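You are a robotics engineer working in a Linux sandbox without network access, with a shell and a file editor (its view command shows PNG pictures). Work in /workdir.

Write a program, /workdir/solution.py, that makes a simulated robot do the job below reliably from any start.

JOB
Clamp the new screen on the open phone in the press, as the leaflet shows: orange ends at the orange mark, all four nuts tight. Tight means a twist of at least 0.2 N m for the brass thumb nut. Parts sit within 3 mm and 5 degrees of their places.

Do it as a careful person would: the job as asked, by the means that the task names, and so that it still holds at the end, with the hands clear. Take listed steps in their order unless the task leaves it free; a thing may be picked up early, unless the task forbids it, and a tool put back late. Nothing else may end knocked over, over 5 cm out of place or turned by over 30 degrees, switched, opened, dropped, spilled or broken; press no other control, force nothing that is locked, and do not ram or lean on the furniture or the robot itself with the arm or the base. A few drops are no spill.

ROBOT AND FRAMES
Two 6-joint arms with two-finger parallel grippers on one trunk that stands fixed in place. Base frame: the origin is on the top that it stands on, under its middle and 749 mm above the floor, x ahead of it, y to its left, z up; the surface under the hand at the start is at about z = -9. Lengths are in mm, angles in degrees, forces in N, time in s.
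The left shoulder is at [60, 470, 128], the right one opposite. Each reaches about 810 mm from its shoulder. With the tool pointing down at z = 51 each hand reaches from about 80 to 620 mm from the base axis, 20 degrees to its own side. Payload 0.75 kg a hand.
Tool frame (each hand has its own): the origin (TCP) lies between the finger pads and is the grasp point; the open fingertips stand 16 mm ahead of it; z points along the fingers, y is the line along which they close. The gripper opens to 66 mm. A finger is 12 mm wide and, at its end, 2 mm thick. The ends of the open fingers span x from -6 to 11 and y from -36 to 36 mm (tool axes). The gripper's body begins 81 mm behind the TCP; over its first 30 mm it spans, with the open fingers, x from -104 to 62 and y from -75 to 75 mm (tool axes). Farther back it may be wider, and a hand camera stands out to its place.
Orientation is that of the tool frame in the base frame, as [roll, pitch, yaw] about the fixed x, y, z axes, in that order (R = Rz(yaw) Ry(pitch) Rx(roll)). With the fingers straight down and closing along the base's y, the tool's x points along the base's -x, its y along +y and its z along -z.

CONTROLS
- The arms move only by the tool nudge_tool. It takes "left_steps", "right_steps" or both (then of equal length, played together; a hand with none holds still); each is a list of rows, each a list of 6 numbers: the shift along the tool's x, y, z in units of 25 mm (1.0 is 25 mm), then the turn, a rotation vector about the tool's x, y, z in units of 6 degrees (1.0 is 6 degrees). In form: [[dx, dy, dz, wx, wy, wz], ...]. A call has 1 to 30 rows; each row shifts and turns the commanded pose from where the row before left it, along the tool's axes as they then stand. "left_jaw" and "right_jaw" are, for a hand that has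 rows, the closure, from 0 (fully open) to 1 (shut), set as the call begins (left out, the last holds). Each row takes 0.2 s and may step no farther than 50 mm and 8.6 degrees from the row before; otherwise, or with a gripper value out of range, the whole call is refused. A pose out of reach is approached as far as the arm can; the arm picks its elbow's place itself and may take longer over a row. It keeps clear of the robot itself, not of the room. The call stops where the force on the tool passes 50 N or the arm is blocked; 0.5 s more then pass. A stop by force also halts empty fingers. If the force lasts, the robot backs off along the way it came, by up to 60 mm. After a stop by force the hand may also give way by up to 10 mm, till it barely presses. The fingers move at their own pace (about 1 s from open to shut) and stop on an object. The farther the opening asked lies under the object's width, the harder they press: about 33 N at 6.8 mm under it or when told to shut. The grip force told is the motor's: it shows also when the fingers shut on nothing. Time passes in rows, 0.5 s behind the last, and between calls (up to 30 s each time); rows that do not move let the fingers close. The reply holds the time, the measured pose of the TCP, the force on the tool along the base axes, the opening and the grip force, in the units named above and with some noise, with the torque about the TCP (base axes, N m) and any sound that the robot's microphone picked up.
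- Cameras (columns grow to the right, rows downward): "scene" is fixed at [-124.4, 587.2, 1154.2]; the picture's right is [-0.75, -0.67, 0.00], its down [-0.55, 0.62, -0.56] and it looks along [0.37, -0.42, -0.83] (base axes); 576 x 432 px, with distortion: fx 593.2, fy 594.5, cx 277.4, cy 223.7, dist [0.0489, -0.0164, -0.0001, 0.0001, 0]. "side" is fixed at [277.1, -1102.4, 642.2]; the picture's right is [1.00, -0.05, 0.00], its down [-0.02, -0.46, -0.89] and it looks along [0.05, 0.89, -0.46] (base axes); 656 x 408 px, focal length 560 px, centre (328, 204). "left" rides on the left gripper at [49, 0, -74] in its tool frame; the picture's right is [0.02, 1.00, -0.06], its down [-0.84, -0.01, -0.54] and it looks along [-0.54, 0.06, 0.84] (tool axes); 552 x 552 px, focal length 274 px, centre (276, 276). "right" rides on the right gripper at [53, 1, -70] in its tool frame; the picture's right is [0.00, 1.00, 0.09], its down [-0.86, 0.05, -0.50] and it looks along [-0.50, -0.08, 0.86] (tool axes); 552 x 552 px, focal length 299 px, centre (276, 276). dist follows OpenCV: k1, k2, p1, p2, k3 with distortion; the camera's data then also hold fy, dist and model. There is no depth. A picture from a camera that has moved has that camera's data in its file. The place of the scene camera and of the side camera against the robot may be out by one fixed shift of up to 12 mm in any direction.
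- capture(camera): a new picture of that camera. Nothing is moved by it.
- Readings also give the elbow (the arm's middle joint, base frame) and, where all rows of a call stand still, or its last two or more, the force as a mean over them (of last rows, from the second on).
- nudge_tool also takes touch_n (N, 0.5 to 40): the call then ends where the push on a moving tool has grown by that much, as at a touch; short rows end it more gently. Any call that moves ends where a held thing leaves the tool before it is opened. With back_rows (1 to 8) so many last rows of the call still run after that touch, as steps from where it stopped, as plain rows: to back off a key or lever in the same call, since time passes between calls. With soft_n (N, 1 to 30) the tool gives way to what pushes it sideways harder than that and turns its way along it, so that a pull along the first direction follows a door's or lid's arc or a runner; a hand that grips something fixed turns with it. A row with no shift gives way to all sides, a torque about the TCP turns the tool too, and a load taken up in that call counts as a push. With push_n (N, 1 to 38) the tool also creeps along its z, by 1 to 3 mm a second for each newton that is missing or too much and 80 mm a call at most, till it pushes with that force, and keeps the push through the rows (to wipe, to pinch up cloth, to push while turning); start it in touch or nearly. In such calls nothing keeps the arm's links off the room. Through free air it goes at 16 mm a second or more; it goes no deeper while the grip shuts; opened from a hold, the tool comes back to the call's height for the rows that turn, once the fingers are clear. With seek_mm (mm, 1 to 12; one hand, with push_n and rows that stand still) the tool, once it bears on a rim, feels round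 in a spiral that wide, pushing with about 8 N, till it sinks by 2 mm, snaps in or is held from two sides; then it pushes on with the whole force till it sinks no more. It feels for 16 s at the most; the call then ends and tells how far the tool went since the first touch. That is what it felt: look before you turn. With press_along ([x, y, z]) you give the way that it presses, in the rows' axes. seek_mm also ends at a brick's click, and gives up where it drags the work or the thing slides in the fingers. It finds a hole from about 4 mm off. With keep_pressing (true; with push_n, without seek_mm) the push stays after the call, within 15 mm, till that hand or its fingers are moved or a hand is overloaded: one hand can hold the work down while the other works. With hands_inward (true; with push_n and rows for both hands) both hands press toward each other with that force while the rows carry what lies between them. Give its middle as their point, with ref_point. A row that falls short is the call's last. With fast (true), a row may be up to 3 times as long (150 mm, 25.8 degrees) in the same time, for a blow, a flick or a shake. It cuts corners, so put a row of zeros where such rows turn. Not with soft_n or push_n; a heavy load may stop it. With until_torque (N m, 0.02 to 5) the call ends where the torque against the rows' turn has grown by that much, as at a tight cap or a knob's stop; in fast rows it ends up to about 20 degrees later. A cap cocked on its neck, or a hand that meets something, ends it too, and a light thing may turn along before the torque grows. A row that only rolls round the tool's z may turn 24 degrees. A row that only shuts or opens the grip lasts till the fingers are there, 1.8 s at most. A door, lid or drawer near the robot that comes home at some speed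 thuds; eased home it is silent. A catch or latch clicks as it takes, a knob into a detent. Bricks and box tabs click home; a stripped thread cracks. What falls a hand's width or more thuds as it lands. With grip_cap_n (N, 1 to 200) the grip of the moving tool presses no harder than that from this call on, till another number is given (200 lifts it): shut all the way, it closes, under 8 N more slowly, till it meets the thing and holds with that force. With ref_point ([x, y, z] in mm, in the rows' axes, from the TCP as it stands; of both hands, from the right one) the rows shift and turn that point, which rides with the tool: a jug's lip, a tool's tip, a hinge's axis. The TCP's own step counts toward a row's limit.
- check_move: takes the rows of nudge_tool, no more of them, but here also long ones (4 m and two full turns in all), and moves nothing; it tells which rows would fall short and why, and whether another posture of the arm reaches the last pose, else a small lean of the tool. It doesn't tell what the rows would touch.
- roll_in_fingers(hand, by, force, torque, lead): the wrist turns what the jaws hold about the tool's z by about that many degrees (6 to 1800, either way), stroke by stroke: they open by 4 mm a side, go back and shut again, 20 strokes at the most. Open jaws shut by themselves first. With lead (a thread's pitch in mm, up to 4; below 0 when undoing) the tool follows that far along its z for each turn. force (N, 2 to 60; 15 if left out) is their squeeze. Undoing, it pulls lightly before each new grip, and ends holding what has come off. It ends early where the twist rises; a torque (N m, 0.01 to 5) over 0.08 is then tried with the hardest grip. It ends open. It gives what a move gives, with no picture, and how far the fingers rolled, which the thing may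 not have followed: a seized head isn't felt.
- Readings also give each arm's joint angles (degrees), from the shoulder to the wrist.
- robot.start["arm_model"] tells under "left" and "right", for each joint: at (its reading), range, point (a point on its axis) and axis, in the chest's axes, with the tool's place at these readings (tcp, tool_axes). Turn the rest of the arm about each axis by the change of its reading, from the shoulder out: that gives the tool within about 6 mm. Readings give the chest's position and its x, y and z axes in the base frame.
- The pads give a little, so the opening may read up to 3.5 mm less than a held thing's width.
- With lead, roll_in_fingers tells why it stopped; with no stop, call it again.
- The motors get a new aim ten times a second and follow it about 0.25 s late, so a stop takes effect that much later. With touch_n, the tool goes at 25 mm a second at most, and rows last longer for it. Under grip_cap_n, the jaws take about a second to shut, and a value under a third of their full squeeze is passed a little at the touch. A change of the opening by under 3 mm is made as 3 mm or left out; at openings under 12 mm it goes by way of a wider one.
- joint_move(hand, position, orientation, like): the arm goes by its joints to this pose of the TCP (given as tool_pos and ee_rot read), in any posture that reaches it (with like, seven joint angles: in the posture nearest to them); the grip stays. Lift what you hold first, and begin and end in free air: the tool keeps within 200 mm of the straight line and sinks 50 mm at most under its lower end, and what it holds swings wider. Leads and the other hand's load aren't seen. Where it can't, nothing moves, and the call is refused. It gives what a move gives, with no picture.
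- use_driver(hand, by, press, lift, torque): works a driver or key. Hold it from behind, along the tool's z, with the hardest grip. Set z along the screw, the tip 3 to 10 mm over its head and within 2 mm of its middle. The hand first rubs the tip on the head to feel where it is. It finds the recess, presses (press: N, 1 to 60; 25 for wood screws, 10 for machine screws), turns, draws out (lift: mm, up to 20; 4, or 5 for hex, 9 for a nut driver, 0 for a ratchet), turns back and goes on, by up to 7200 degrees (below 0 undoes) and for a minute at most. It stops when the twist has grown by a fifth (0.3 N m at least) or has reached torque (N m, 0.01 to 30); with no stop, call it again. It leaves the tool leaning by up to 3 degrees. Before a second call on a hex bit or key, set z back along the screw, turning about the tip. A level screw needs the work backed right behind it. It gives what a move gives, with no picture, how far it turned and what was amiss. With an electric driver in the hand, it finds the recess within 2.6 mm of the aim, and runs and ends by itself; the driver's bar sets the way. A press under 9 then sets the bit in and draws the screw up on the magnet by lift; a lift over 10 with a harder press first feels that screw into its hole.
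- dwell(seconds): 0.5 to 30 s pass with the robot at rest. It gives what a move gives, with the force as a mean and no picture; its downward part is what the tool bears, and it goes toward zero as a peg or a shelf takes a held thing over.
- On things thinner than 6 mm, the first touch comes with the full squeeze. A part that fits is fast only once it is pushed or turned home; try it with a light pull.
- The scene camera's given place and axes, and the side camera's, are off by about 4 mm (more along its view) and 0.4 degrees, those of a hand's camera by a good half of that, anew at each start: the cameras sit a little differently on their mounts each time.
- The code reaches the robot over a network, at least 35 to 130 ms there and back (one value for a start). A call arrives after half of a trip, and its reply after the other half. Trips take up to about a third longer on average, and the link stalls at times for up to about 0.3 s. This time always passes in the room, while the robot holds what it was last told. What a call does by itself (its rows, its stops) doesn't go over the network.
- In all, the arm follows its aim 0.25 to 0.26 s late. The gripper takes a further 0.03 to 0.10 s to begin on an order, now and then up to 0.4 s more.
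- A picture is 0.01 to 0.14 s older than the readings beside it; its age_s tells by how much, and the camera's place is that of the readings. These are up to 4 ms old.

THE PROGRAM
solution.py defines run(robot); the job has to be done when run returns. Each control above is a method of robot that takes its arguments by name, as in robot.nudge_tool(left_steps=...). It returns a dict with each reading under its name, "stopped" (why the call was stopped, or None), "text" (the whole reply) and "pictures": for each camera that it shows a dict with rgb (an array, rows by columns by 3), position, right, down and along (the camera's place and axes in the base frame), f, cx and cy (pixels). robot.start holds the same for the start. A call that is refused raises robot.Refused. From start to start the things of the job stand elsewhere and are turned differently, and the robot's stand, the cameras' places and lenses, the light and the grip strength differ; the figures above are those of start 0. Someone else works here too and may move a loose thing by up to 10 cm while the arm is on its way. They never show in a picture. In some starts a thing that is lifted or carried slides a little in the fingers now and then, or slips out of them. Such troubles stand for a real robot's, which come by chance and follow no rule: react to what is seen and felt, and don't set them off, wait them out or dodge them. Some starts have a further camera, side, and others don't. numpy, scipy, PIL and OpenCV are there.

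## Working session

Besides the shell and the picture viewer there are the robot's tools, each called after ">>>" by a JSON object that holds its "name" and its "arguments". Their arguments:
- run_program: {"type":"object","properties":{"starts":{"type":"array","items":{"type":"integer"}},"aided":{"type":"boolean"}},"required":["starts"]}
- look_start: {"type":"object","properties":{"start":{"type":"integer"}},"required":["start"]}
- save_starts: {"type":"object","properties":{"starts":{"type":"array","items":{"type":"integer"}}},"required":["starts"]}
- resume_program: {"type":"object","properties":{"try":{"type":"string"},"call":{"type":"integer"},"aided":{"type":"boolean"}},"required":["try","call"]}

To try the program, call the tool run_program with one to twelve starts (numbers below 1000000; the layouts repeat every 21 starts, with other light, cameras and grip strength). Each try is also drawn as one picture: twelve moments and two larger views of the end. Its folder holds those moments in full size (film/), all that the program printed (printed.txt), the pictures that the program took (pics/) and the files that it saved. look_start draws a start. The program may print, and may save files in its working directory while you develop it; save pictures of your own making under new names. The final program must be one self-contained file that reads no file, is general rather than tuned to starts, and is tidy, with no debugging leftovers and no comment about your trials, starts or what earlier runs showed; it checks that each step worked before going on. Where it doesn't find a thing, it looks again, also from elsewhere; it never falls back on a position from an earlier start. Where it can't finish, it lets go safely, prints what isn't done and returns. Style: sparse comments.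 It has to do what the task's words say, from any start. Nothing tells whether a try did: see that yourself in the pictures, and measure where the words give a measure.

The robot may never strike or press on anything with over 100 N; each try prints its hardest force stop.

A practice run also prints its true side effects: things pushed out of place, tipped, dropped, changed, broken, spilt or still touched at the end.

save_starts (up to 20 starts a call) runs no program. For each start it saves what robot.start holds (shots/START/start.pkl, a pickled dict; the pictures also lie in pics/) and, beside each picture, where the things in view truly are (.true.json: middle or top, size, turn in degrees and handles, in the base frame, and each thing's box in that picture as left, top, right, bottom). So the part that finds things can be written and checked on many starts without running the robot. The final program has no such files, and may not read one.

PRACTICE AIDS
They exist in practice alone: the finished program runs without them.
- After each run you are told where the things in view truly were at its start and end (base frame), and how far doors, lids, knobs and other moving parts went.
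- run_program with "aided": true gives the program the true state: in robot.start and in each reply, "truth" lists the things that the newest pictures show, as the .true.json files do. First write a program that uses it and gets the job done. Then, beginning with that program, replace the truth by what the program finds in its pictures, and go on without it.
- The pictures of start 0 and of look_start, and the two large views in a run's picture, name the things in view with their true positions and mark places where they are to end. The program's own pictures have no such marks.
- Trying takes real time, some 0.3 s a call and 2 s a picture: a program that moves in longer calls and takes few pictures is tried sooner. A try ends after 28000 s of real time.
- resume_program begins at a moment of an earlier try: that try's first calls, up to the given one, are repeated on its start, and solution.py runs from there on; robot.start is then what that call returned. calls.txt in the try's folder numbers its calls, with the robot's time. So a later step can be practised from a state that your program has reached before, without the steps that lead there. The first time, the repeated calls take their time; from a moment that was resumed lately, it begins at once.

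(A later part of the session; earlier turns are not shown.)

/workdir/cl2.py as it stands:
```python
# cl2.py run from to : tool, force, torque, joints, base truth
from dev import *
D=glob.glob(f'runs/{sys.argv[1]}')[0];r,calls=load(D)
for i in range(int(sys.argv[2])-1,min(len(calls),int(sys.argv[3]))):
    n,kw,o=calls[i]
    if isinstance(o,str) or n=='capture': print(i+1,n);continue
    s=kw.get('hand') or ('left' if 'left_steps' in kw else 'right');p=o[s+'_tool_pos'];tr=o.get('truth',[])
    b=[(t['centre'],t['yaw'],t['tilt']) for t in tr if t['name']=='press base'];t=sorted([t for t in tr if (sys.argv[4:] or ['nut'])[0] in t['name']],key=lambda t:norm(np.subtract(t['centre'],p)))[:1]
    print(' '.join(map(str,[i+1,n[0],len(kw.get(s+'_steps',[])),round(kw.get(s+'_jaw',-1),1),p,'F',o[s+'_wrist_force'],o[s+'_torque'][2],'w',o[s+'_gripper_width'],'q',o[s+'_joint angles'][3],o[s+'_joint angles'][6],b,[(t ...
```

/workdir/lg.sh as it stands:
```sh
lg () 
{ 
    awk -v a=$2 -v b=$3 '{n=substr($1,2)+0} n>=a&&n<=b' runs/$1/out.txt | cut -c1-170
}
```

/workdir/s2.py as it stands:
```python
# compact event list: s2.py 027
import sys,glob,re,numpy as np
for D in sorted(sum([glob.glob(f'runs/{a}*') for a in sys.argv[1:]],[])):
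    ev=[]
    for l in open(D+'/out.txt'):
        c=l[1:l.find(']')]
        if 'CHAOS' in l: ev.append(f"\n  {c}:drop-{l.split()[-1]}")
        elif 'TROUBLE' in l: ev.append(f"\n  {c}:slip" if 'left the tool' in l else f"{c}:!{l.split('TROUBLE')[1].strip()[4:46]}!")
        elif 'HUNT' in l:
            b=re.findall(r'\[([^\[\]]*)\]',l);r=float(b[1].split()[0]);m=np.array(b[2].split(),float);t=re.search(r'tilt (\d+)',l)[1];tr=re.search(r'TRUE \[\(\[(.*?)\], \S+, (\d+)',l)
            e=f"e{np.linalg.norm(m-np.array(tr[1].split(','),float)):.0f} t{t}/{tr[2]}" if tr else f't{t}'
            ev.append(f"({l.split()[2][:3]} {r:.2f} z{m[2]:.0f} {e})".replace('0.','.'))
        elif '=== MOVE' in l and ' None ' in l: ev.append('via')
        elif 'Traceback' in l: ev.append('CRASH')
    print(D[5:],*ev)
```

>>> {"name": "run_program", "arguments": {"starts": [207,228,249,220,241,213,234,255,211,205], "aided": true}}

```text
start 207: the program ran to its end; ended at 2125 s after 1345 calls; force stops 0; side effects: none; picture: runs/032_start207/film.png
truly, at the start (base frame, mm): press base middle [377.0, -42.0, 32.0], turned -84.0 degrees; blue end nest middle [437.0, 163.0, 14.0], turned 124.0 degrees; blue end nest middle [443.0, 291.0, 14.0], turned 168.0 degrees; red bed block middle [203.0, 81.0, 3.0], turned -139.0 degrees; open phone body middle [476.0, -248.0, 14.0], turned -83.0 degrees; new screen middle [364.0, -255.0, 11.0], turned 97.0 degrees; green rubber pad middle [488.0, -1.0, 3.0], turned -84.0 degrees; pressure plate middle [283.0, -269.0, 13.0], turned 93.0 degrees; black cross bar middle [201.0, 361.0, 4.0], turned 96.0 degrees; black cross bar middle [174.0, -91.0, 4.0], turned -94.0 degrees; brass thumb nut middle [304.0, 99.0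, 7.0], turned -44.0 degrees; brass thumb nut middle [117.0, 176.0, 7.0], turned 9.0 degrees; brass thumb nut middle [297.0, 173.0, 7.0], turned 156.0 degrees; brass thumb nut middle [391.0, 356.0, 7.0], turned -55.0 degrees; ribbed rest middle [368.0, -257.0, 5.0], turned -83.0 degrees; leaflet middle [644.0, -4.0, 135.0], turned -87.0 degrees
truly, at the end (base frame, mm): press base middle [366.0, -47.0, 32.0], turned -88.0 degrees; blue end nest middle [369.0, -109.0, 29.0], turned -87.0 degrees; blue end nest middle [364.0, 15.0, 29.0], turned 93.0 degrees; red bed block middle [366.0, -47.0, 18.0], turned 92.0 degrees; open phone body middle [367.0, -46.0, 26.0], turned -88.0 degrees; new screen middle [367.0, -46.0, 31.0], turned -87.0 degrees; green rubber pad middle [367.0, -46.0, 36.0], turned -87.0 degrees; pressure plate middle [366.0, -47.0, 43.0], turned -87.0 degrees; black cross bar middle [364.0, -6.0, 52.0], turned -88.0 degrees; black cross bar middle [367.0, -86.0, 52.0], turned 92.0 degrees; brass thumb nut middle [413.0, -5.0, 64.0], turned -82.0 degrees; brass thumb nut middle [319.0, -88.0, 64.0], turned -10.0 degrees; brass thumb nut middle [315.0, -9.0, 64.0], turned -152.0 degrees; brass thumb nut middle [417.0, -84.0, 64.0], turned 82.0 degrees; silver shield can middle [316.0, -440.0, 12.0], turned -92.0 degrees; white sim reader middle [314.0, -518.0, 12.0], turned -92.0 degrees

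start 228: the program ran to its end; ended at 2729 s after 1707 calls; force stops 0; side effects: none; picture: runs/032_start228/film.png
truly, at the start (base frame, mm): press base middle [377.0, -42.0, 32.0], turned -84.0 degrees; blue end nest middle [437.0, 163.0, 14.0], turned 124.0 degrees; blue end nest middle [443.0, 291.0, 14.0], turned 168.0 degrees; red bed block middle [203.0, 81.0, 3.0], turned -139.0 degrees; open phone body middle [476.0, -248.0, 14.0], turned -83.0 degrees; new screen middle [364.0, -255.0, 11.0], turned 97.0 degrees; green rubber pad middle [488.0, -1.0, 3.0], turned -84.0 degrees; pressure plate middle [283.0, -269.0, 13.0], turned 93.0 degrees; black cross bar middle [201.0, 361.0, 4.0], turned 96.0 degrees; black cross bar middle [174.0, -91.0, 4.0], turned -94.0 degrees; brass thumb nut middle [304.0, 99.0, 7.0], turned -44.0 degrees; brass thumb nut middle [117.0, 176.0, 7.0], turned 9.0 degrees; brass thumb nut middle [297.0, 173.0, 7.0], turned 156.0 degrees; brass thumb nut middle [391.0, 356.0, 7.0], turned -55.0 degrees; ribbed rest middle [368.0, -257.0, 5.0], turned -83.0 degrees; silver shield can middle [316.0, -440.0, 12.0], turned -92.0 degrees
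truly, at the end (base frame, mm): press base middle [369.0, -47.0, 32.0], turned -83.0 degrees; blue end nest middle [377.0, -109.0, 29.0], turned -83.0 degrees; blue end nest middle [362.0, 15.0, 29.0], turned 97.0 degrees; red bed block middle [369.0, -47.0, 18.0], turned 96.0 degrees; open phone body middle [370.0, -46.0, 26.0], turned -83.0 degrees; new screen middle [370.0, -46.0, 31.0], turned -84.0 degrees; green rubber pad middle [368.0, -45.0, 36.0], turned -84.0 degrees; pressure plate middle [369.0, -47.0, 43.0], turned 97.0 degrees; black cross bar middle [364.0, -8.0, 52.0], turned -83.0 degrees; black cross bar middle [373.0, -86.0, 52.0], turned -83.0 degrees; brass thumb nut middle [413.0, -2.0, 64.0], turned -60.0 degrees; brass thumb nut middle [325.0, -92.0, 64.0], turned -33.0 degrees; brass thumb nut middle [316.0, -13.0, 64.0], turned -5.0 degrees; brass thumb nut middle [422.0, -81.0, 64.0], turned 167.0 degrees; silver shield can middle [316.0, -440.0, 12.0], turned -92.0 degrees; white sim reader middle [314.0, -518.0, 12.0], turned -92.0 degrees
Stopped, as a nut could not be fitted. Not done: nut.

start 249: the program ran to its end; ended at 2022 s after 1299 calls; force stops 0; side effects: none; picture: runs/032_start249/film.png
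truly, at the start (base frame, mm): press base middle [377.0, -42.0, 32.0], turned -84.0 degrees; blue end nest middle [437.0, 163.0, 14.0], turned 124.0 degrees; blue end nest middle [443.0, 291.0, 14.0], turned 168.0 degrees; red bed block middle [203.0, 81.0, 3.0], turned -139.0 degrees; open phone body middle [476.0, -248.0, 14.0], turned -83.0 degrees; new screen middle [364.0, -255.0, 11.0], turned 97.0 degrees; green rubber pad middle [488.0, -1.0, 3.0], turned -84.0 degrees; pressure plate middle [283.0, -269.0, 13.0], turned 93.0 degrees; black cross bar middle [201.0, 361.0, 4.0], turned 96.0 degrees; black cross bar middle [174.0, -91.0, 4.0], turned -94.0 degrees; brass thumb nut middle [304.0, 99.0, 7.0], turned -44.0 degrees; brass thumb nut middle [117.0, 176.0, 7.0], turned 9.0 degrees; brass thumb nut middle [297.0, 173.0, 7.0], turned 156.0 degrees; brass thumb nut middle [391.0, 356.0, 7.0], turned -55.0 degrees; ribbed rest middle [368.0, -257.0, 5.0], turned -83.0 degrees; leaflet middle [644.0, -4.0, 135.0], turned -87.0 degrees
truly, at the end (base frame, mm): press base middle [369.0, -45.0, 32.0], turned -81.0 degrees; blue end nest middle [379.0, -106.0, 29.0], turned -81.0 degrees; blue end nest middle [360.0, 17.0, 29.0], turned 99.0 degrees; red bed block middle [369.0, -45.0, 18.0], turned 99.0 degrees; open phone body middle [370.0, -44.0, 26.0], turned -81.0 degrees; new screen middle [370.0, -44.0, 31.0], turned -81.0 degrees; green rubber pad middle [370.0, -44.0, 36.0], turned -81.0 degrees; pressure plate middle [369.0, -44.0, 43.0], turned -81.0 degrees; black cross bar middle [362.0, -6.0, 52.0], turned -82.0 degrees; black cross bar middle [374.0, -83.0, 52.0], turned 99.0 degrees; brass thumb nut middle [411.0, 2.0, 64.0], turned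 -35.0 degrees; brass thumb nut middle [326.0, -91.0, 64.0], turned 116.0 degrees; brass thumb nut middle [314.0, -13.0, 64.0], turned -11.0 degrees; brass thumb nut middle [423.0, -77.0, 64.0], turned 167.0 degrees; silver shield can middle [316.0, -440.0, 12.0], turned -92.0 degrees; white sim reader middle [314.0, -518.0, 12.0], turned -92.0 degrees

start 220: the program ran to its end; ended at 1629 s after 1105 calls; force stops 0; side effects: none; picture: runs/032_start220/film.png
truly, at the start (base frame, mm): press base middle [369.0, -19.0, 33.0], turned -95.0 degrees; blue end nest middle [263.0, 168.0, 15.0], turned -81.0 degrees; blue end nest middle [539.0, 241.0, 15.0], turned -168.0 degrees; red bed block middle [434.0, 342.0, 3.0], turned 85.0 degrees; open phone body middle [242.0, -192.0, 13.0], turned 77.0 degrees; new screen middle [339.0, -213.0, 11.0], turned 83.0 degrees; green rubber pad middle [482.0, -45.0, 3.0], turned -95.0 degrees; pressure plate middle [436.0, -222.0, 13.0], turned -98.0 degrees; black cross bar middle [237.0, -1.0, 4.0], turned -176.0 degrees; black cross bar middle [395.0, 131.0, 4.0], turned 98.0 degrees; brass thumb nut middle [127.0, 241.0, 7.0], turned 162.0 degrees; brass thumb nut middle [265.0, 281.0, 7.0], turned -3.0 degrees; brass thumb nut middle [384.0, 261.0, 7.0], turned -125.0 degrees; brass thumb nut middle [455.0, 214.0, 7.0], turned 24.0 degrees; ribbed rest middle [337.0, -208.0, 4.0], turned -97.0 degrees; leaflet middle [644.0, -39.0, 138.0], turned -94.0 degrees
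truly, at the end (base frame, mm): press base middle [362.0, -16.0, 33.0], turned -94.0 degrees; blue end nest middle [358.0, -80.0, 30.0], turned -94.0 degrees; blue end nest middle [367.0, 48.0, 30.0], turned 86.0 degrees; red bed block middle [362.0, -15.0, 18.0], turned -94.0 degrees; open phone body middle [363.0, -15.0, 26.0], turned -94.0 degrees; new screen middle [363.0, -16.0, 31.0], turned -94.0 degrees; green rubber pad middle [363.0, -17.0, 37.0], turned -94.0 degrees; pressure plate middle [363.0, -17.0, 45.0], turned 86.0 degrees; black cross bar middle [358.0, -57.0, 53.0], turned 86.0 degrees; black cross bar middle [365.0, 25.0, 53.0], turned -93.0 degrees; brass thumb nut middle [409.0, -60.0, 66.0], turned -133.0 degrees; brass thumb nut middle [309.0, -53.0, 66.0], turned 127.0 degrees; brass thumb nut middle [314.0, 28.0, 66.0], turned 161.0 degrees; brass thumb nut middle [415.0, 21.0, 66.0], turned 111.0 degrees; brown link board middle [290.0, -440.0, 10.0], turned -79.0 degrees; green main board middle [364.0, -474.0, 11.0], turned -79.0 degrees

start 241: the program ran to its end; ended at 1656 s after 1127 calls; force stops 0; side effects: none; picture: runs/032_start241/film.png
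truly, at the start (base frame, mm): press base middle [369.0, -19.0, 33.0], turned -95.0 degrees; blue end nest middle [263.0, 168.0, 15.0], turned -81.0 degrees; blue end nest middle [539.0, 241.0, 15.0], turned -168.0 degrees; red bed block middle [434.0, 342.0, 3.0], turned 85.0 degrees; open phone body middle [242.0, -192.0, 13.0], turned 77.0 degrees; new screen middle [339.0, -213.0, 11.0], turned 83.0 degrees; green rubber pad middle [482.0, -45.0, 3.0], turned -95.0 degrees; pressure plate middle [436.0, -222.0, 13.0], turned -98.0 degrees; black cross bar middle [237.0, -1.0, 4.0], turned -176.0 degrees; black cross bar middle [395.0, 131.0, 4.0], turned 98.0 degrees; brass thumb nut middle [127.0, 241.0, 7.0], turned 162.0 degrees; brass thumb nut middle [265.0, 281.0, 7.0], turned -3.0 degrees; brass thumb nut middle [384.0, 261.0, 7.0], turned -125.0 degrees; brass thumb nut middle [455.0, 214.0, 7.0], turned 24.0 degrees; frame glue carton middle [613.0, 385.0, 45.0], turned -31.0 degrees; ribbed rest middle [337.0, -208.0, 4.0], turned -97.0 degrees
truly, at the end (base frame, mm): press base middle [362.0, -16.0, 33.0], turned -94.0 degrees; blue end nest middle [358.0, -80.0, 30.0], turned -94.0 degrees; blue end nest middle [367.0, 47.0, 30.0], turned 86.0 degrees; red bed block middle [362.0, -15.0, 18.0], turned -94.0 degrees; open phone body middle [363.0, -16.0, 26.0], turned -94.0 degrees; new screen middle [363.0, -17.0, 31.0], turned -94.0 degrees; green rubber pad middle [363.0, -16.0, 37.0], turned -94.0 degrees; pressure plate middle [363.0, -17.0, 45.0], turned -94.0 degrees; black cross bar middle [358.0, -58.0, 53.0], turned 86.0 degrees; black cross bar middle [365.0, 25.0, 53.0], turned -94.0 degrees; brass thumb nut middle [315.0, 28.0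, 66.0], turned 110.0 degrees; brass thumb nut middle [409.0, -60.0, 66.0], turned -10.0 degrees; brass thumb nut middle [415.0, 21.0, 66.0], turned 150.0 degrees; brass thumb nut middle [309.0, -53.0, 66.0], turned 175.0 degrees; brown link board middle [290.0, -440.0, 10.0], turned -79.0 degrees; green main board middle [364.0, -474.0, 11.0], turned -79.0 degrees

start 213: the program ran to its end; ended at 1647 s after 1064 calls; force stops 0; side effects: none; picture: runs/032_start213/film.png
truly, at the start (base frame, mm): press base middle [343.0, 36.0, 26.0], turned -88.0 degrees; blue end nest middle [653.0, 293.0, 10.0], turned -77.0 degrees; blue end nest middle [356.0, 302.0, 10.0], turned -7.0 degrees; red bed block middle [444.0, 340.0, -1.0], turned 157.0 degrees; open phone body middle [272.0, -231.0, 10.0], turned 100.0 degrees; new screen middle [359.0, -204.0, 8.0], turned -92.0 degrees; green rubber pad middle [483.0, 20.0, -1.0], turned -91.0 degrees; pressure plate middle [441.0, -184.0, 10.0], turned 88.0 degrees; black cross bar middle [218.0, -27.0, 0.0], turned -8.0 degrees; black cross bar middle [234.0, 399.0, 0.0], turned 6.0 degrees; brass thumb nut middle [251.0, 200.0, 2.0], turned -85.0 degrees; brass thumb nut middle [199.0, 210.0, 2.0], turned -67.0 degrees; brass thumb nut middle [293.0, 267.0, 2.0], turned 82.0 degrees; brass thumb nut middle [452.0, 278.0, 2.0], turned -136.0 degrees; phone frame middle [408.0, -432.0, 11.0], turned -83.0 degrees; green main board middle [336.0, -487.0, 8.0], turned -83.0 degrees
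truly, at the end (base frame, mm): press base middle [345.0, 36.0, 26.0], turned -89.0 degrees; blue end nest middle [346.0, -21.0, 23.0], turned -89.0 degrees; blue end nest middle [344.0, 94.0, 23.0], turned 91.0 degrees; red bed block middle [345.0, 36.0, 13.0], turned -89.0 degrees; open phone body middle [345.0, 36.0, 20.0], turned -89.0 degrees; new screen middle [345.0, 37.0, 25.0], turned -89.0 degrees; green rubber pad middle [345.0, 35.0, 30.0], turned -89.0 degrees; pressure plate middle [346.0, 35.0, 37.0], turned -89.0 degrees; black cross bar middle [346.0, 0.0, 45.0], turned 91.0 degrees; black cross bar middle [344.0, 73.0, 45.0], turned 91.0 degrees; brass thumb nut middle [391.0, 1.0, 56.0], turned -146.0 degrees; brass thumb nut middle [390.0, 74.0, 56.0], turned -22.0 degrees; brass thumb nut middle [301.0, -1.0, 56.0], turned 160.0 degrees; brass thumb nut middle [299.0, 72.0, 56.0], turned -174.0 degrees; green main board middle [336.0, -487.0, 8.0], turned -83.0 degrees; brown link board middle [265.0, -448.0, 7.0], turned -83.0 degrees

start 234: the program ran to its end; ended at 2017 s after 1389 calls; force stops 0; side effects: none; picture: runs/032_start234/film.png
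truly, at the start (base frame, mm): press base middle [343.0, 36.0, 26.0], turned -88.0 degrees; blue end nest middle [653.0, 293.0, 10.0], turned -77.0 degrees; blue end nest middle [356.0, 302.0, 10.0], turned -7.0 degrees; red bed block middle [444.0, 340.0, -1.0], turned 157.0 degrees; open phone body middle [272.0, -231.0, 10.0], turned 100.0 degrees; new screen middle [359.0, -204.0, 8.0], turned -92.0 degrees; green rubber pad middle [483.0, 20.0, -1.0], turned -91.0 degrees; pressure plate middle [441.0, -184.0, 10.0], turned 88.0 degrees; black cross bar middle [218.0, -27.0, 0.0], turned -8.0 degrees; black cross bar middle [234.0, 399.0, 0.0], turned 6.0 degrees; brass thumb nut middle [251.0, 200.0, 2.0], turned -85.0 degrees; brass thumb nut middle [199.0, 210.0, 2.0], turned -67.0 degrees; brass thumb nut middle [293.0, 267.0, 2.0], turned 82.0 degrees; brass thumb nut middle [452.0, 278.0, 2.0], turned -136.0 degrees; ribbed rest middle [357.0, -207.0, 1.0], turned -76.0 degrees; leaflet middle [639.0, 24.0, 132.0], turned -90.0 degrees
truly, at the end (base frame, mm): press base middle [343.0, 36.0, 26.0], turned -89.0 degrees; blue end nest middle [343.0, -21.0, 23.0], turned -89.0 degrees; blue end nest middle [342.0, 94.0, 23.0], turned 91.0 degrees; red bed block middle [343.0, 37.0, 13.0], turned 90.0 degrees; open phone body middle [342.0, 36.0, 20.0], turned -89.0 degrees; new screen middle [343.0, 36.0, 25.0], turned -89.0 degrees; green rubber pad middle [343.0, 37.0, 30.0], turned -89.0 degrees; pressure plate middle [342.0, 37.0, 37.0], turned 90.0 degrees; black cross bar middle [343.0, 0.0, 45.0], turned -89.0 degrees; black cross bar middle [342.0, 73.0, 45.0], turned -89.0 degrees; brass thumb nut middle [389.0, 0.0, 56.0], turned -175.0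 degrees; brass thumb nut middle [297.0, 73.0, 56.0], turned 171.0 degrees; brass thumb nut middle [298.0, -1.0, 56.0], turned 165.0 degrees; brass thumb nut middle [388.0, 74.0, 56.0], turned 69.0 degrees; green main board middle [336.0, -487.0, 8.0], turned -83.0 degrees; brown link board middle [265.0, -448.0, 7.0], turned -83.0 degrees

start 255: the program ran to its end; ended at 1669 s after 1056 calls; force stops 0; side effects: none; picture: runs/032_start255/film.png
truly, at the start (base frame, mm): press base middle [343.0, 36.0, 26.0], turned -88.0 degrees; blue end nest middle [653.0, 293.0, 10.0], turned -77.0 degrees; blue end nest middle [356.0, 302.0, 10.0], turned -7.0 degrees; red bed block middle [444.0, 340.0, -1.0], turned 157.0 degrees; open phone body middle [272.0, -231.0, 10.0], turned 100.0 degrees; new screen middle [359.0, -204.0, 8.0], turned -92.0 degrees; green rubber pad middle [483.0, 20.0, -1.0], turned -91.0 degrees; pressure plate middle [441.0, -184.0, 10.0], turned 88.0 degrees; black cross bar middle [218.0, -27.0, 0.0], turned -8.0 degrees; black cross bar middle [234.0, 399.0, 0.0], turned 6.0 degrees; brass thumb nut middle [251.0, 200.0, 2.0], turned -85.0 degrees; brass thumb nut middle [199.0, 210.0, 2.0], turned -67.0 degrees; brass thumb nut middle [293.0, 267.0, 2.0], turned 82.0 degrees; brass thumb nut middle [452.0, 278.0, 2.0], turned -136.0 degrees; phone frame middle [408.0, -432.0, 11.0], turned -83.0 degrees; green main board middle [336.0, -487.0, 8.0], turned -83.0 degrees
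truly, at the end (base frame, mm): press base middle [346.0, 36.0, 26.0], turned -87.0 degrees; blue end nest middle [349.0, -21.0, 23.0], turned -87.0 degrees; blue end nest middle [344.0, 94.0, 23.0], turned 92.0 degrees; red bed block middle [347.0, 36.0, 13.0], turned -88.0 degrees; open phone body middle [346.0, 36.0, 20.0], turned -87.0 degrees; new screen middle [347.0, 37.0, 25.0], turned -88.0 degrees; green rubber pad middle [347.0, 37.0, 30.0], turned -88.0 degrees; pressure plate middle [347.0, 36.0, 37.0], turned -87.0 degrees; black cross bar middle [348.0, 0.0, 45.0], turned 93.0 degrees; black cross bar middle [345.0, 73.0, 45.0], turned 92.0 degrees; brass thumb nut middle [394.0, 2.0, 56.0], turned -143.0 degrees; brass thumb nut middle [390.0, 75.0, 56.0], turned 132.0 degrees; brass thumb nut middle [303.0, -2.0, 56.0], turned 151.0 degrees; brass thumb nut middle [299.0, 71.0, 56.0], turned 176.0 degrees; green main board middle [336.0, -487.0, 8.0], turned -83.0 degrees; brown link board middle [265.0, -448.0, 7.0], turned -83.0 degrees

start 211: the program ran to its end; ended at 1877 s after 1191 calls; force stops 1, the hardest at 50 N; side effects: none; picture: runs/032_start211/film.png
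truly, at the start (base frame, mm): press base middle [293.0, 77.0, 25.0], turned 93.0 degrees; blue end nest middle [183.0, -7.0, 8.0], turned -144.0 degrees; blue end nest middle [28.0, 316.0, 8.0], turned -161.0 degrees; red bed block middle [122.0, 88.0, -2.0], turned -69.0 degrees; open phone body middle [259.0, -181.0, 9.0], turned -90.0 degrees; new screen middle [342.0, -173.0, 7.0], turned 106.0 degrees; green rubber pad middle [417.0, 55.0, -2.0], turned -73.0 degrees; pressure plate middle [441.0, -162.0, 9.0], turned 115.0 degrees; black cross bar middle [252.0, 252.0, -2.0], turned -70.0 degrees; black cross bar middle [266.0, 438.0, -2.0], turned 32.0 degrees; brass thumb nut middle [205.0, 290.0, 1.0], turned 82.0 degrees; brass thumb nut middle [89.0, 340.0, 1.0], turned 159.0 degrees; brass thumb nut middle [358.0, 288.0, 1.0], turned 173.0 degrees; brass thumb nut middle [175.0, 377.0, 1.0], turned -23.0 degrees; ribbed rest middle [346.0, -172.0, 0.0], turned -84.0 degrees; frame glue carton middle [431.0, 524.0, 31.0], turned -67.0 degrees
truly, at the end (base frame, mm): press base middle [293.0, 78.0, 25.0], turned 92.0 degrees; blue end nest middle [296.0, 20.0, 22.0], turned -88.0 degrees; blue end nest middle [291.0, 136.0, 22.0], turned 92.0 degrees; red bed block middle [293.0, 78.0, 11.0], turned -88.0 degrees; open phone body middle [294.0, 78.0, 19.0], turned 92.0 degrees; new screen middle [294.0, 78.0, 23.0], turned 92.0 degrees; green rubber pad middle [294.0, 78.0, 29.0], turned 92.0 degrees; pressure plate middle [294.0, 77.0, 35.0], turned -87.0 degrees; black cross bar middle [292.0, 115.0, 43.0], turned 92.0 degrees; black cross bar middle [293.0, 40.0, 43.0], turned -88.0 degrees; brass thumb nut middle [337.0, 116.0, 54.0], turned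 -155.0 degrees; brass thumb nut middle [249.0, 39.0, 54.0], turned -49.0 degrees; brass thumb nut middle [340.0, 42.0, 54.0], turned -31.0 degrees; brass thumb nut middle [246.0, 113.0, 54.0], turned -41.0 degrees; white sim reader middle [295.0, -494.0, 6.0], turned -67.0 degrees; brown link board middle [326.0, -439.0, 5.0], turned -67.0 degrees

start 205: the program ran to its end; ended at 1513 s after 988 calls; force stops 1, the hardest at 50 N; side effects: none; picture: runs/032_start205/film.png
truly, at the start (base frame, mm): press base middle [369.0, -12.0, 30.0], turned -86.0 degrees; blue end nest middle [226.0, 43.0, 12.0], turned 56.0 degrees; blue end nest middle [172.0, 233.0, 12.0], turned -131.0 degrees; red bed block middle [24.0, 207.0, 1.0], turned -98.0 degrees; open phone body middle [490.0, -263.0, 10.0], turned -83.0 degrees; new screen middle [403.0, -286.0, 8.0], turned 85.0 degrees; green rubber pad middle [483.0, -26.0, 1.0], turned -87.0 degrees; pressure plate middle [315.0, -299.0, 10.0], turned -84.0 degrees; black cross bar middle [406.0, 153.0, 1.0], turned 54.0 degrees; black cross bar middle [338.0, 432.0, 1.0], turned 147.0 degrees; brass thumb nut middle [260.0, 263.0, 4.0], turned -89.0 degrees; brass thumb nut middle [385.0, 235.0, 4.0], turned -80.0 degrees; brass thumb nut middle [225.0, 127.0, 4.0], turned 117.0 degrees; brass thumb nut middle [451.0, 239.0, 4.0], turned -43.0 degrees; frame glue carton middle [616.0, 465.0, 69.0], turned -111.0 degrees; small monitor middle [349.0, 686.0, 50.0], turned -129.0 degrees
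truly, at the end (base frame, mm): press base middle [370.0, -12.0, 30.0], turned -86.0 degrees; blue end nest middle [375.0, -74.0, 26.0], turned -86.0 degrees; blue end nest middle [366.0, 51.0, 26.0], turned 94.0 degrees; red bed block middle [370.0, -12.0, 15.0], turned 94.0 degrees; open phone body middle [371.0, -11.0, 23.0], turned -86.0 degrees; new screen middle [371.0, -11.0, 28.0], turned -86.0 degrees; green rubber pad middle [370.0, -12.0, 34.0], turned -86.0 degrees; pressure plate middle [370.0, -11.0, 41.0], turned 94.0 degrees; black cross bar middle [368.0, 28.0, 50.0], turned 94.0 degrees; black cross bar middle [374.0, -51.0, 50.0], turned 94.0 degrees; brass thumb nut middle [423.0, -48.0, 62.0], turned -83.0 degrees; brass thumb nut middle [417.0, 32.0, 62.0], turned -95.0 degrees; brass thumb nut middle [324.0, -55.0, 62.0], turned 116.0 degrees; brass thumb nut middle [318.0, 25.0, 62.0], turned 112.0 degrees; silver shield can middle [287.0, -440.0, 9.0], turned -86.0 degrees; brown link board middle [344.0, -478.0, 7.0], turned -86.0 degrees
```

```bash
cd /workdir; grep -H -A14 'DRAW' runs/032_start{207,220}/out.txt | cut -c6-190 | head -70; echo; grep -h TROUBLE runs/032_start228/out.txt | cut -c1-120 | head -20; python3 s2.py 032 | cut -c1-200 | head -60
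```

```text
032_start207/out.txt:[464] === DRAW 591 [-29.77   0.09   0.  ] right (90, 0, 0, 0, (90, 0)) 10
032_start207/out.txt-[470] locate bar 0.81 0.7 161 [-0.5  -0.41 -0.    0.23  0.03  0.05]
032_start207/out.txt-[473] locate bar 0.83 0.71 154 [ 0.2   0.76 -0.33 -0.35  0.   -0.15]
032_start207/out.txt-[476] locate bar 0.86 0.72 145 [ 0.12 -0.22  0.21 -0.28  0.03 -0.04]
032_start207/out.txt-[478] at grasp [ 0.15 -0.45 -0.57 -0.14  0.03  0.07] [1.3, 0.3, 1.8]
032_start207/out.txt-[479] width 18.0 18.7 18.6
032_start207/out.txt-[485] base 0.62 0.44 160 [-0.72  3.77 -0.35  0.51 -0.38 -3.86]
032_start207/out.txt-[485] CONFIRM bar 0.74 [-0.72 -1.2   0.16 -0.03 -0.    0.41] TRUE [-0.7 -1.   1.4] yaw 180 tilt 0 base [370.0, -48.0] -87.0
032_start207/out.txt-[485] === MOVE nut [292.92 172.35  -1.15] 0 0 left (150, 0, 0, 0, (150, 0)) 1.1 688.6
032_start207/out.txt-[492] locate nut 0.71 0.61 56 [ 3.05 -1.38  0.64  0.14  0.18  0.  ]
032_start207/out.txt-[495] locate nut 0.75 0.63 58 [ 0.72 -0.4   1.51  0.03  0.   -0.  ]
032_start207/out.txt-[498] locate nut 0.77 0.67 58 [ 0.05 -0.37  0.35  0.04 -0.14  0.  ]
032_start207/out.txt-[500] at grasp [-0.01 -0.19 -0.03 -0.1   0.   -0.01] [-0.4, -0.7, 1.5]
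032_start207/out.txt-[501] width 27.0 28.0 33.2
032_start207/out.txt-[504] load [0.67 0.69] 40 [-0.98 -0.33  0.04  0.12  0.1   0.  ] 27.0

032_start207/out.txt:[543] === DRAW 584 [-22.09   5.53   0.  ] right (270, 0, 0, 0, (90, 0)) 16
032_start207/out.txt-[550] locate bar 0.82 0.72 161 [ 0.27  0.46 -0.29  0.03  0.02 -0.26]
032_start207/out.txt-[553] locate bar 0.84 0.72 151 [-0.07 -0.35 -0.49  0.11 -0.01  0.01]
032_start207/out.txt-[556] locate bar 0.86 0.74 142 [-0.12 -0.05  0.01  0.22  0.   -0.02]
032_start207/out.txt-[561] at grasp [-0.03  0.48 -0.56  0.06  0.03 -0.19] [0.3, 1.3, 2.9]
032_start207/out.txt-[562] width 18.0 18.7 18.7
032_start207/out.txt-[568] base 0.67 0.21 145 [-1.87  1.58 -0.37  0.44 -0.21 -0.23]
032_start207/out.txt-[568] CONFIRM bar 0.76 [ 1.28  1.24 -0.07  0.11  0.01  0.28] TRUE [1.4 0.9 1.4] yaw 0 tilt 0 base [370.0, -48.0] -87.0
032_start207/out.txt-[568] === MOVE nut [296.57 170.24   1.35] 0 0 left (30, 0, 0, 0, (30, 0)) 1.1 819.2
032_start207/out.txt-[574] locate nut 0.68 0.6 57 [-2.42  0.87  0.67  0.13 -0.24 -0.  ]
032_start207/out.txt-[577] locate nut 0.71 0.65 57 [-0.34 -0.4   0.68  0.11 -0.17  0.  ]
032_start207/out.txt-[580] locate nut 0.76 0.69 57 [-0.37 -0.26  0.04  0.13 -0.12  0.  ]
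032_start207/out.txt-[585] at grasp [ 0.76 -0.1   0.03 -0.11  0.23 -0.16] [4.0, -3.8, -1.7]
032_start207/out.txt-[586] width 27.0 28.0 33.2
032_start207/out.txt-[589] load [0.69 0.72] 40 [ 0.12  0.09  0.98 -0.02  0.21 -0.  ] 27.0

032_start207/out.txt:[736] === DRAW 584 [-21.98   5.32   0.  ] right (270, 0, 0, 0, (90, 0)) 18
032_start207/out.txt-[743] locate bar 0.82 0.75 158 [-0.03  0.95  0.46  0.32  0.   -0.21]
032_start207/out.txt-[746] locate bar 0.83 0.75 147 [ 0.1  -0.11 -0.5   0.53  0.03 -0.12]
032_start207/out.txt-[749] locate bar 0.84 0.69 141 [ 0.11 -0.06 -0.03  0.4   0.04 -0.04]
032_start207/out.txt-[752] at grasp [ 0.54  0.44 -0.03 -0.15  0.11 -0.11] [2.7, 2.7, 0.9]
032_start207/out.txt-[753] width 18.0 18.7 18.2
032_start207/out.txt-[759] base 0.66 0.42 171 [-1.12  2.5  -0.12  0.15  0.44 -1.98]
032_start207/out.txt-[759] CONFIRM bar 0.77 [-0.9  -0.85 -0.3   0.14  0.01  0.21] TRUE [-0.7 -0.7  1.4] yaw 180 tilt 0 base [367.0, -49.0] -89.0
032_start207/out.txt-[759] stopover 73.13883539994187 56.92019996300009
032_start207/out.txt-[759] === MOVE nut [299.78  94.73  -1.15] 0 1 left (0, 0, 0, 0, (0, 0)) 73.1 1132.4
032_start207/out.txt-[765] locate nut 0.67 0.61 57 [ 2.59  2.85  0.88  0.07 -0.26 -0.  ]
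032_start207/out.txt-[768] locate nut 0.72 0.62 58 [-1.06 -0.01  2.2   0.02 -0.13 -0.  ]
032_start207/out.txt-[772] locate nut 0.81 0.75 57 [-0.22  0.14  0.1   0.06 -0.05 -0.  ]
032_start207/out.txt-[774] at grasp [ 0.07  0.51 -0.09  0.13  0.11 -0.08] [0.8, -0.1, 0.9]
032_start207/out.txt-[775] width 26.3 28.0 32.8

032_start220/out.txt:[434] === DRAW 581 [-30.06  -0.11   0.  ] right (90, 0, 0, 0, (90, 0)) 14
032_start220/out.txt-[438] locate bar 0.88 0.8 161 [-0.14  0.13 -0.22 -0.1   0.    0.09]
032_start220/out.txt-[441] locate bar 0.87 0.74 160 [ 0.16  0.02  0.25 -0.19  0.02 -0.07]
032_start220/out.txt-[444] locate bar 0.9 0.77 155 [-0.11 -0.09 -0.29 -0.26  0.01 -0.03]
032_start220/out.txt-[446] at grasp [-0.46 -0.01 -0.66  0.11 -0.15  0.02] [0.7, -0.3, 1.8]
032_start220/out.txt-[447] width 18.5 19.1 18.7
032_start220/out.txt-[453] base 0.69 0.51 170 [-1.35  4.05  0.3   0.47  0.2  -1.57]
032_start220/out.txt-[453] CONFIRM bar 0.68 [ 1.03 -1.24  0.15  0.02  0.01  0.11] TRUE [ 0.8 -1.   2.3] yaw 180 tilt 0 base [366.0, -22.0] -97.0
032_start220/out.txt-[453] === MOVE nut [378.45 259.69  -0.03] 0 0 left (30, 0, 0, 0, (30, 0)) 1.1 599.3
032_start220/out.txt-[459] locate nut 0.83 0.77 57 [ 6.32 -1.42  1.07  0.03 -0.09  0.  ]
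032_start220/out.txt-[462] locate nut 0.87 0.81 58 [-0.47 -0.5   1.48  0.05 -0.08  0.  ]
032_start220/out.txt-[465] locate nut 0.89 0.82 58 [-0.23 -0.09 -0.27  0.07  0.01 -0.  ]
032_start220/out.txt-[467] at grasp [-0.28 -0.06 -0.16 -0.2   0.15  0.13] [0.3, -0.6, 1.8]
032_start220/out.txt-[468] width 27.7 28.7 32.8
032_start220/out.txt-[471] load [0.74 0.76] 40 [ 0.2  -0.34  0.61 -0.06  0.07 -0.  ] 27.7

032_start220/out.txt:[632] === DRAW 583 [-26.93   3.69   0.  ] left (90, 0, 0, 0, (90, 0)) 12
032_start220/out.txt-[636] locate bar 0.84 0.57 114 [-1.55 -0.21  0.45 -0.04  0.    0.36]
032_start220/out.txt-[639] locate bar 0.87 0.59 113 [ 0.47 -0.31  0.13 -0.11 -0.01  0.03]
032_start220/out.txt-[642] locate bar 0.91 0.61 109 [ 0.18 -0.27 -0.45 -0.11 -0.01  0.03]
032_start220/out.txt-[644] at grasp [ 0.38  0.31  0.28 -0.16  0.08  0.07] [0.9, -1.8, 2.2]
032_start220/out.txt-[645] width 18.5 19.1 18.8

[493] TROUBLE the nut is not where it was
[714] TROUBLE the nut is not where it was
[1408] TROUBLE the nut is not where it was
[1422] TROUBLE the nut is not where it was
[1436] TROUBLE the nut is not where it was
[1450] TROUBLE the nut is not where it was
[1464] TROUBLE the nut is not where it was
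[1478] TROUBLE the nut is not where it was
[1492] TROUBLE the nut is not where it was
[1506] TROUBLE the nut is not where it was
[1520] TROUBLE the nut is not where it was
[1534] TROUBLE the nut is not where it was
[1548] TROUBLE the nut is not where it was
[1562] TROUBLE the nut is not where it was
[1576] TROUBLE the nut is not where it was
[1590] TROUBLE the nut is not where it was
[1604] TROUBLE the nut is not where it was
[1618] TROUBLE the nut is not where it was
[1632] TROUBLE the nut is not where it was
[1646] TROUBLE the nut is not where it was
032_start205 126:!nest has been moved! 133:!nest has been moved! via via via
032_start207 via 451:!bar is not where it was! (bar .72 z52 e3 t180/0) 529:!nut has shifted in the fingers! via via
032_start211 
  129:slip (nes .70 z6 e6 t90/90) (nes .68 z6 e7 t90/90) via via 
  307:slip (pho .79 z9 e6 t10/10) 367:!screen has been moved! 
  539:slip (bar .79 z-1 e2 t177/0) via via
032_start213 (nes .60 z11 e3 t1/0)
032_start220 via via via
032_start228 via 493:!nut is not where it was! (nut .65 z72 e3 t1/0) 714:!nut is not where it was! (nut .69 z66 e3 t1/0) via via 1408:!nut is not where it was! (nut .72 z65 e2 t1/0) 1422:!nut is not w
032_start234 
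  104:slip (bed .74 z13 e4 t1/0) 134:!grip missed the bed! 
  387:slip (pla .72 z11 e5 t1/0) 443:!bar has been moved! 
  1142:slip (nut .80 z4 e3 t0/0)
032_start241 93:!bed has been moved! via via via
032_start249 via via via
032_start255 151:!nest is not where it was! (nes .61 z9 e4 t0/0) 
  938:slip
```

```bash
cd /workdir; . ./lg.sh; python3 cl2.py 032_start207 476 486 | cut -c1-220; python3 cl2.py 032_start207 560 568 | cut -c1-220; lg 032_start228 1330 1440 | grep -v 'locate\|feel\|load\|base 0'
```

```text
476 capture
477 n 3 -1 [382.6 -82.7 70.3] F [0.5 0 1.8] 04 w 33.1 q 71.4 44.9 [377 -42 32] -84 0 [304 99 7] -44 0
478 j 0 -1 [381.9 -83.6 65.7] F [1.3 0.3 1.8] 08 w 33.1 q 72.4 45.3 [377 -42 32] -84 0 [304 99 7] -44 0
479 n 7 1 [381.8 -83.7 65.6] F [0.2 0.8 1.2] -01 w 18 q 72.4 45.4 [377 -42 32] -84 0 [304 99 7] -44 0
480 n 14 -1 [370.6 -90.4 71.4] F [15.1 9.4 -2.4] -0.19 w 18 q 78.2 48.4 [370 -48 32] -87 0 [304 99 7] -44 0
481 n 4 0.6 [368.2 -91.7 69.5] F [-1.7 -1.6 -1.1] -0.1 w 25.9 q 78.6 48.1 [370 -48 32] -87 0 [304 99 7] -44 0
482 n 5 -1 [367.3 -92.2 102.7] F [0 -0.1 -2.7] 03 w 25.9 q 75.4 48.1 [370 -48 32] -87 0 [304 99 7] -44 0
483 j 0 -1 [367 -92.2 110.5] F [-0.3 -0.1 -2.6] 0 w 25.9 q 74.6 48.2 [370 -48 32] -87 0 [304 99 7] -44 0
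484 n 3 0 [367.2 -92.3 111.2] F [0.6 0.1 -1.1] 01 w 65.9 q 74.5 48.2 [370 -48 32] -87 0 [304 99 7] -44 0
485 capture
486 n 13 -1 [299.7 -463 229.2] F [0.5 0.2 -2.7] -06 w 65.9 q 112.4 1.4 [370 -48 32] -87 0 [304 99 7] -44 0
560 n 3 -1 [368 -9.3 69.2] F [0.3 0.7 1.8] 02 w 27 q 49.3 54.6 [370 -48 32] -87 0 [304 99 7] -44 0
561 j 0 -1 [368.7 -8.9 65.1] F [0.3 1.3 2.9] 06 w 27 q 49.6 54.6 [370 -48 32] -87 0 [304 99 7] -44 0
562 n 7 1 [368.4 -9.3 66.7] F [1.3 0.5 -0.4] -03 w 18 q 49.3 54.6 [370 -48 32] -87 0 [304 99 7] -44 0
563 n 12 -1 [366.3 -11.4 66.6] F [15.6 13 -3.5] 0.23 w 18 q 53.3 56.4 [370 -48 32] -87 0 [304 99 7] -44 0
564 n 4 0.6 [363.4 -11.6 67] F [-3.6 -4.6 -1.1] -02 w 25.9 q 53.4 56.5 [370 -48 32] -87 0 [304 99 7] -44 0
565 n 5 -1 [363.2 -11.5 101.3] F [-0.2 0.2 -1.9] 01 w 25.9 q 48 56.5 [370 -48 32] -87 0 [304 99 7] -44 0
566 j 0 -1 [362.9 -11.8 110.4] F [0.8 -0.2 -3.4] 01 w 25.9 q 46.6 56.5 [370 -48 32] -87 0 [304 99 7] -44 0
567 n 3 0 [363.5 -11.1 111.6] F [4.5 6 0.9] -04 w 65.9 q 46.3 56.5 [370 -48 32] -87 0 [304 99 7] -44 0
568 capture
[1334] stroke 1520.0 [0.08 0.08 0.09 0.05 0.09 0.07] [] 26.2 120 0.07
[1337] regrip 1520.0 0.78 [ 0.28  0.41 -0.81] 0.4 -6.2 TRUE [ 0.4  0.7 -5.5] yaw 101 tilt 0 base [369.0, -47.0] -83.0
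[1352] stroke 1800.0 [0.06 0.11 0.12 0.07 0.07 0.05] [] 26.2 120 0.07
[1355] regrip 1800.0 0.75 [ 0.02 -0.21 -0.74] 0.3 -6.9 TRUE [ 0.4  0.7 -6.5] yaw -171 tilt 0 base [369.0, -47.0] -83.0
[1371] stroke 2080.0 [ 0.07  0.06  0.06  0.06 -0.01  0.04] [] 27.0 120 0.07
[1374] regrip 2080.0 0.77 [-0.11  0.   -0.91] 0.2 -7.8 TRUE [ 0.4  0.7 -7.5] yaw -88 tilt 0 base [369.0, -47.0] -83.0
[1393] stroke 2240.0 [0.04 0.09 0.06 0.03 0.07 0.09] [0.16 0.16 0.15 0.05 0.1  0.23 0.3  0.33 0.3 ] 27.0 59 0.07
[1396] regrip 2240.0 0.74 [ 0.31  0.04 -0.47] 0.3 -8.3 TRUE [ 0.4  0.7 -7.5] yaw 80 tilt 0 base [369.0, -47.0] -83.0
[1405] stroke 2240.0 [0.04 0.09 0.06 0.03 0.07 0.09] [0.35 0.31 0.33 0.12 0.25 0.28] 25.8 -130 0.07
[1408] rss 393
[1408] TROUBLE the nut is not where it was
[1422] HUNT nut [  0.72   0.74   0.7  174.38] [411.  -3.  65.] yaw 95 tilt 1 from [410.  -1.  59.] TRUE [([413.0, -2.0, 64.0], -60.0, 0)]
[1422] rss 409
[1422] TROUBLE the nut is not where it was
[1436] HUNT nut [  0.71   0.74   0.68 172.49] [411.  -3.  65.] yaw 102 tilt 2 from [411.  -3.  58.] TRUE [([413.0, -2.0, 64.0], -60.0, 0)]
[1436] rss 409
[1436] TROUBLE the nut is not where it was
```

```bash
cd /workdir; . ./lg.sh; lg 032_start228 430 730 | grep -v 'locate\|load\|base 0\|rss' | cut -c1-150; python3 cl2.py 032_start228 486 494 | cut -c1-150;  python3 cl2.py 032_start228 706 716 | cut -c1-150
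```

```text
[432] CONFIRM bar 0.66 [-0.1  -1.33  0.3   0.14 -0.02 -0.01] TRUE [ 0.3 -0.9  1.5] yaw 1 tilt 0 base [377.0, -42.0] -84.0
[432] === DRAW 591 [-29.74   1.18   0.  ] right (270, 0, 0, 0, (90, 0)) 15
[447] at grasp [ 0.18  0.82  0.33 -0.04  0.04 -0.1 ] [-1.4, -1.9, 1.9]
[448] width 17.9 18.7 18.6
[454] CONFIRM bar 0.74 [ 0.32 -0.53 -0.05  0.23  0.01 -0.5 ] TRUE [ 1.  -1.   1.5] yaw -1 tilt 0 base [373.0, -44.0] -81.0
[454] === MOVE nut [292.62 172.88  -0.06] 0 0 left (210, 0, 0, 0, (30, 0)) 2.5 607.1
[469] at grasp [ 0.06  0.57 -0.06  0.08  0.    0.  ] [0.2, -1.5, 2.0]
[470] width 27.0 28.0 33.1
[484] lined up [ 0.45 -0.31 10.23 -0.12 -0.14 -0.06] TRUE [-0.8 -0.1 10.4] yaw 96 tilt 1 base [373.0, -44.0] -81.0
[486] feel [-0.7  0.1  1. ] 0.2 TRUE [-0.  -0.7 -0.6] yaw 105 tilt 0 base [373.0, -44.0] -81.0
[487] feel [-0.7 -0.1  1.1] -0.2 TRUE [-0.  -0.7 -0.6] yaw 105 tilt 0 base [373.0, -44.0] -81.0
[488] feel [-0.7  0.2  0.9] -0.2 TRUE [-0.  -0.7 -0.6] yaw 105 tilt 0 base [373.0, -44.0] -81.0
[488] nut down [ 0.43 -0.56 -0.57 -0.51  0.11 -0.05] TRUE [-0.  -0.7 -0.6] yaw 105 tilt 0 base [373.0, -44.0] -81.0 True
[493] regrip 0.0 0.27 [ 0.32 -1.03 -1.22] 0.3 -1.7 TRUE [-0.4  0.5 -1.6] yaw 180 tilt 0 base [373.0, -44.0] -81.0
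[493] TROUBLE the nut is not where it was
[507] HUNT nut [  0.65   0.68   0.68 173.18] [316. -14.  72.] yaw -78 tilt 1 from [316. -14.  68.] TRUE [([318.0, -12.0, 71.0], 99.0, 0)]
[507] === DRAW 587 [-25.56   1.83   0.  ] right (90, 0, 0, 0, (90, 0)) 10
[522] at grasp [-0.32  0.26  0.44 -0.07  0.04  0.07] [1.7, 1.6, 1.6]
[523] width 17.9 18.6 18.2
[529] CONFIRM bar 0.74 [ 0.95  0.56  0.33 -0.14 -0.01  0.16] TRUE [0.4 1.5 1.5] yaw 0 tilt 0 base [372.0, -45.0] -82.0
[529] stopover 64.5322489012391 inf
[529] === MOVE nut [298.59  96.06  -0.06] 0 1 left (0, 0, 0, 0, (0, 0)) 64.5 732.4
[545] at grasp [ 0.33  0.13 -0.35  0.14 -0.21  0.09] [0.7, -0.8, 2.1]
[546] width 26.2 27.9 32.9
[565] lined up [-1.56  0.1  -0.14 -1.9  -0.98 -0.26] TRUE [ 0.  -0.  -0.5] yaw 45 tilt 0 base [372.0, -45.0] -82.0
[567] feel [-1.5 -0.1  1.2] 0.1 TRUE [ 0.  -0.  -0.5] yaw 45 tilt 0 base [372.0, -45.0] -82.0
[568] feel [-1.5 -0.1  1.3] -0.1 TRUE [ 0.  -0.  -0.5] yaw 45 tilt 0 base [372.0, -45.0] -82.0
[569] feel [-1.5 -0.1  1.1] 2.2 TRUE [ 0.  -0.  -0.5] yaw 45 tilt 0 base [372.0, -45.0] -82.0
[569] nut down [-1.51  0.07 -0.44 -1.97 -1.11 -0.27] TRUE [ 0.  -0.  -0.5] yaw 45 tilt 0 base [372.0, -45.0] -82.0 True
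[574] regrip 0.0 0.33 [ 1.12 -0.95 -0.81] 0.3 -1.1 TRUE [ 0.  -0.  -1.5] yaw -173 tilt 0 base [372.0, -45.0] -82.0
[582] regrip 320.0 0.41 [ 0.02  0.13 -1.06] 0.3 -2.2 TRUE [ 0.  -0.  -2.5] yaw -132 tilt 0 base [372.0, -45.0] -82.0
[590] regrip 640.0 0.45 [-0.05 -0.37 -1.92] 0.5 -4.1 TRUE [ 0.  -0.  -2.5] yaw -89 tilt 0 base [372.0, -45.0] -82.0
[600] regrip 960.0 0.31 [0.01 0.59 0.15] 0.3 -4.0 TRUE [ 0.  -0.  -3.5] yaw -53 tilt 0 base [372.0, -45.0] -82.0
[618] stroke 1240.0 [0.12 0.1  0.1  0.04 0.1  0.06] [] 27.0 120 0.1
[622] regrip 1240.0 0.32 [-0.16 -0.3  -0.72] 0.2 -4.7 TRUE [ 0.  -0.  -4.5] yaw 27 tilt 0 base [372.0, -45.0] -82.0
[641] stroke 1520.0 [0.11 0.09 0.1  0.07 0.08 0.07] [] 26.2 121 0.07
[645] regrip 1520.0 0.32 [-0.12 -0.02 -0.9 ] 0.2 -5.6 TRUE [ 0.  -0.  -5.5] yaw 102 tilt 0 base [372.0, -45.0] -82.0
[661] stroke 1800.0 [0.08 0.09 0.13 0.01 0.08 0.09] [] 26.6 121 0.08
[665] regrip 1800.0 0.31 [ 0.13  0.09 -0.65] 0.2 -6.2 TRUE [ 0.  -0.  -6.5] yaw -171 tilt 0 base [372.0, -45.0] -82.0
[681] stroke 2080.0 [0.06 0.06 0.07 0.07 0.04 0.04] [] 27.0 121 0.08
[685] regrip 2080.0 0.41 [ 0.12  0.04 -0.56] 0.3 -6.8 TRUE [ 0.  -0.  -7.5] yaw -87 tilt 0 base [372.0, -45.0] -82.0
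[710] stroke 2300.0 [0.1  0.09 0.06 0.08 0.08 0.12] [0.17 0.23 0.21 0.14 0.05 0.07 0.3  0.33 0.35] 27.0 120 0.08
[714] regrip 2300.0 0.29 [ 0.11 -0.38 -1.14] 0.2 -7.9 TRUE [ 0.  -0.  -7.5] yaw 21 tilt 0 base [372.0, -45.0] -82.0
[714] TROUBLE the nut is not where it was
[728] HUNT nut [  0.69   0.73   0.7  172.74] [413.  -0.  66.] yaw 95 tilt 1 from [413.  -1.  61.] TRUE [([415.0, 1.0, 64.0], -61.0, 0)]
[728] === DRAW 588 [-24.71   2.74   0.  ] right (90, 0, -18, 0, (90, -18)) 31
486 n 5 -1 [317.4 -13.3 83.7] F [-7 10.2 0.2] 07 w 26.2 q 52 132.1 [373 -44 32] -81 0 [318 -12 71] 24 0
487 n 6 -1 [317.2 -13.3 83.8] F [8 -13.2 -0.2] -08 w 26.2 q 53.3 132.3 [373 -44 32] -81 0 [318 -12 71] 24 0
488 n 8 -1 [317.4 -13.4 83.6] F [-6.8 13.6 -0.2] -09 w 26.2 q 51.1 132.4 [373 -44 32] -81 0 [318 -12 71] 24 0
489 n 30 -1 [315.5 -16.2 83.2] F [1.4 -2.6 -2.5] 08 w 26.2 q 51.5 -69.2 [373 -44 32] -81 0 [318 -12 71] -178 0
490 n 12 -1 [315.3 -13.8 82.8] F [4.9 -10.2 0.1] 05 w 26.2 q 52.8 -152.3 [373 -44 32] -81 0 [318 -12 71] 99 0
491 n 3 0.2 [314.4 -12.7 82.8] F [-2.7 3.3 -1.8] -02 w 56.2 q 52.9 -152.3 [373 -44 32] -81 0 [318 -12 71] 99 0
492 n 14 -1 [315.2 -13.3 83.4] F [0.2 0.9 -0.9] -03 w 56.2 q 52.7 159.5 [373 -44 32] -81 0 [318 -12 71] 99 0
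493 capture
494 n 4 0 [314.8 -12.6 83.3] F [-2.3 4.8 -2] 0 w 64.2 q 52.7 159.9 [373 -44 32] -81 0 [318 -12 71] 99 0
706 n 5 -1 [411.8 -1.9 78.2] F [-5.6 8.6 -10.6] 0.13 w 27 q 27.5 -100.4 [372 -45 32] -82 0 [415 1 64] -56 0
707 n 5 -1 [412.5 -1.6 78.2] F [-6.9 11.1 0.2] 0.15 w 26.2 q 27.5 -105.8 [372 -45 32] -82 0 [415 1 64] -56 0
708 n 5 -1 [413.3 -1.3 78.3] F [-4 6.2 0.6] 0.38 w 26.2 q 27.1 -110.2 [372 -45 32] -82 0 [415 1 64] -57 0
709 n 5 -1 [413.8 -1.3 78.3] F [9.3 -12.2 -0.2] 0.41 w 26.6 q 27.9 -115 [372 -45 32] -82 0 [415 1 64] -60 0
710 n 5 -1 [414.7 -1 78.4] F [-5.5 7.3 -4.8] 0.43 w 27 q 27.6 -120.2 [372 -45 32] -82 0 [415 1 64] -61 0
711 n 3 0.2 [415.4 -1.3 77.4] F [2.6 -4.7 0.3] -04 w 55.9 q 27.7 -120.4 [372 -45 32] -82 0 [415 1 64] -61 0
712 j 0 -1 [415.5 -1 83.4] F [-6.5 9.4 -0.9] -01 w 55.9 q 25.8 -120.4 [372 -45 32] -82 0 [415 1 64] -61 0
713 n 12 -1 [416.1 -2.1 72.3] F [7.1 -8.8 1.2] -08 w 55.9 q 24.7 159.5 [372 -45 32] -82 0 [415 1 64] -61 0
714 capture
715 n 4 0 [416.9 -2.4 72.9] F [2.5 -3.3 0] 01 w 63.8 q 25.1 159.8 [372 -45 32] -82 0 [415 1 64] -61 0
716 n 4 -1 [415.4 -0.8 98.1] F [2.1 -3.2 -0.9] 04 w 63.8 q 27.3 159.8 [372 -45 32] -82 0 [415 1 64] -61 0
```

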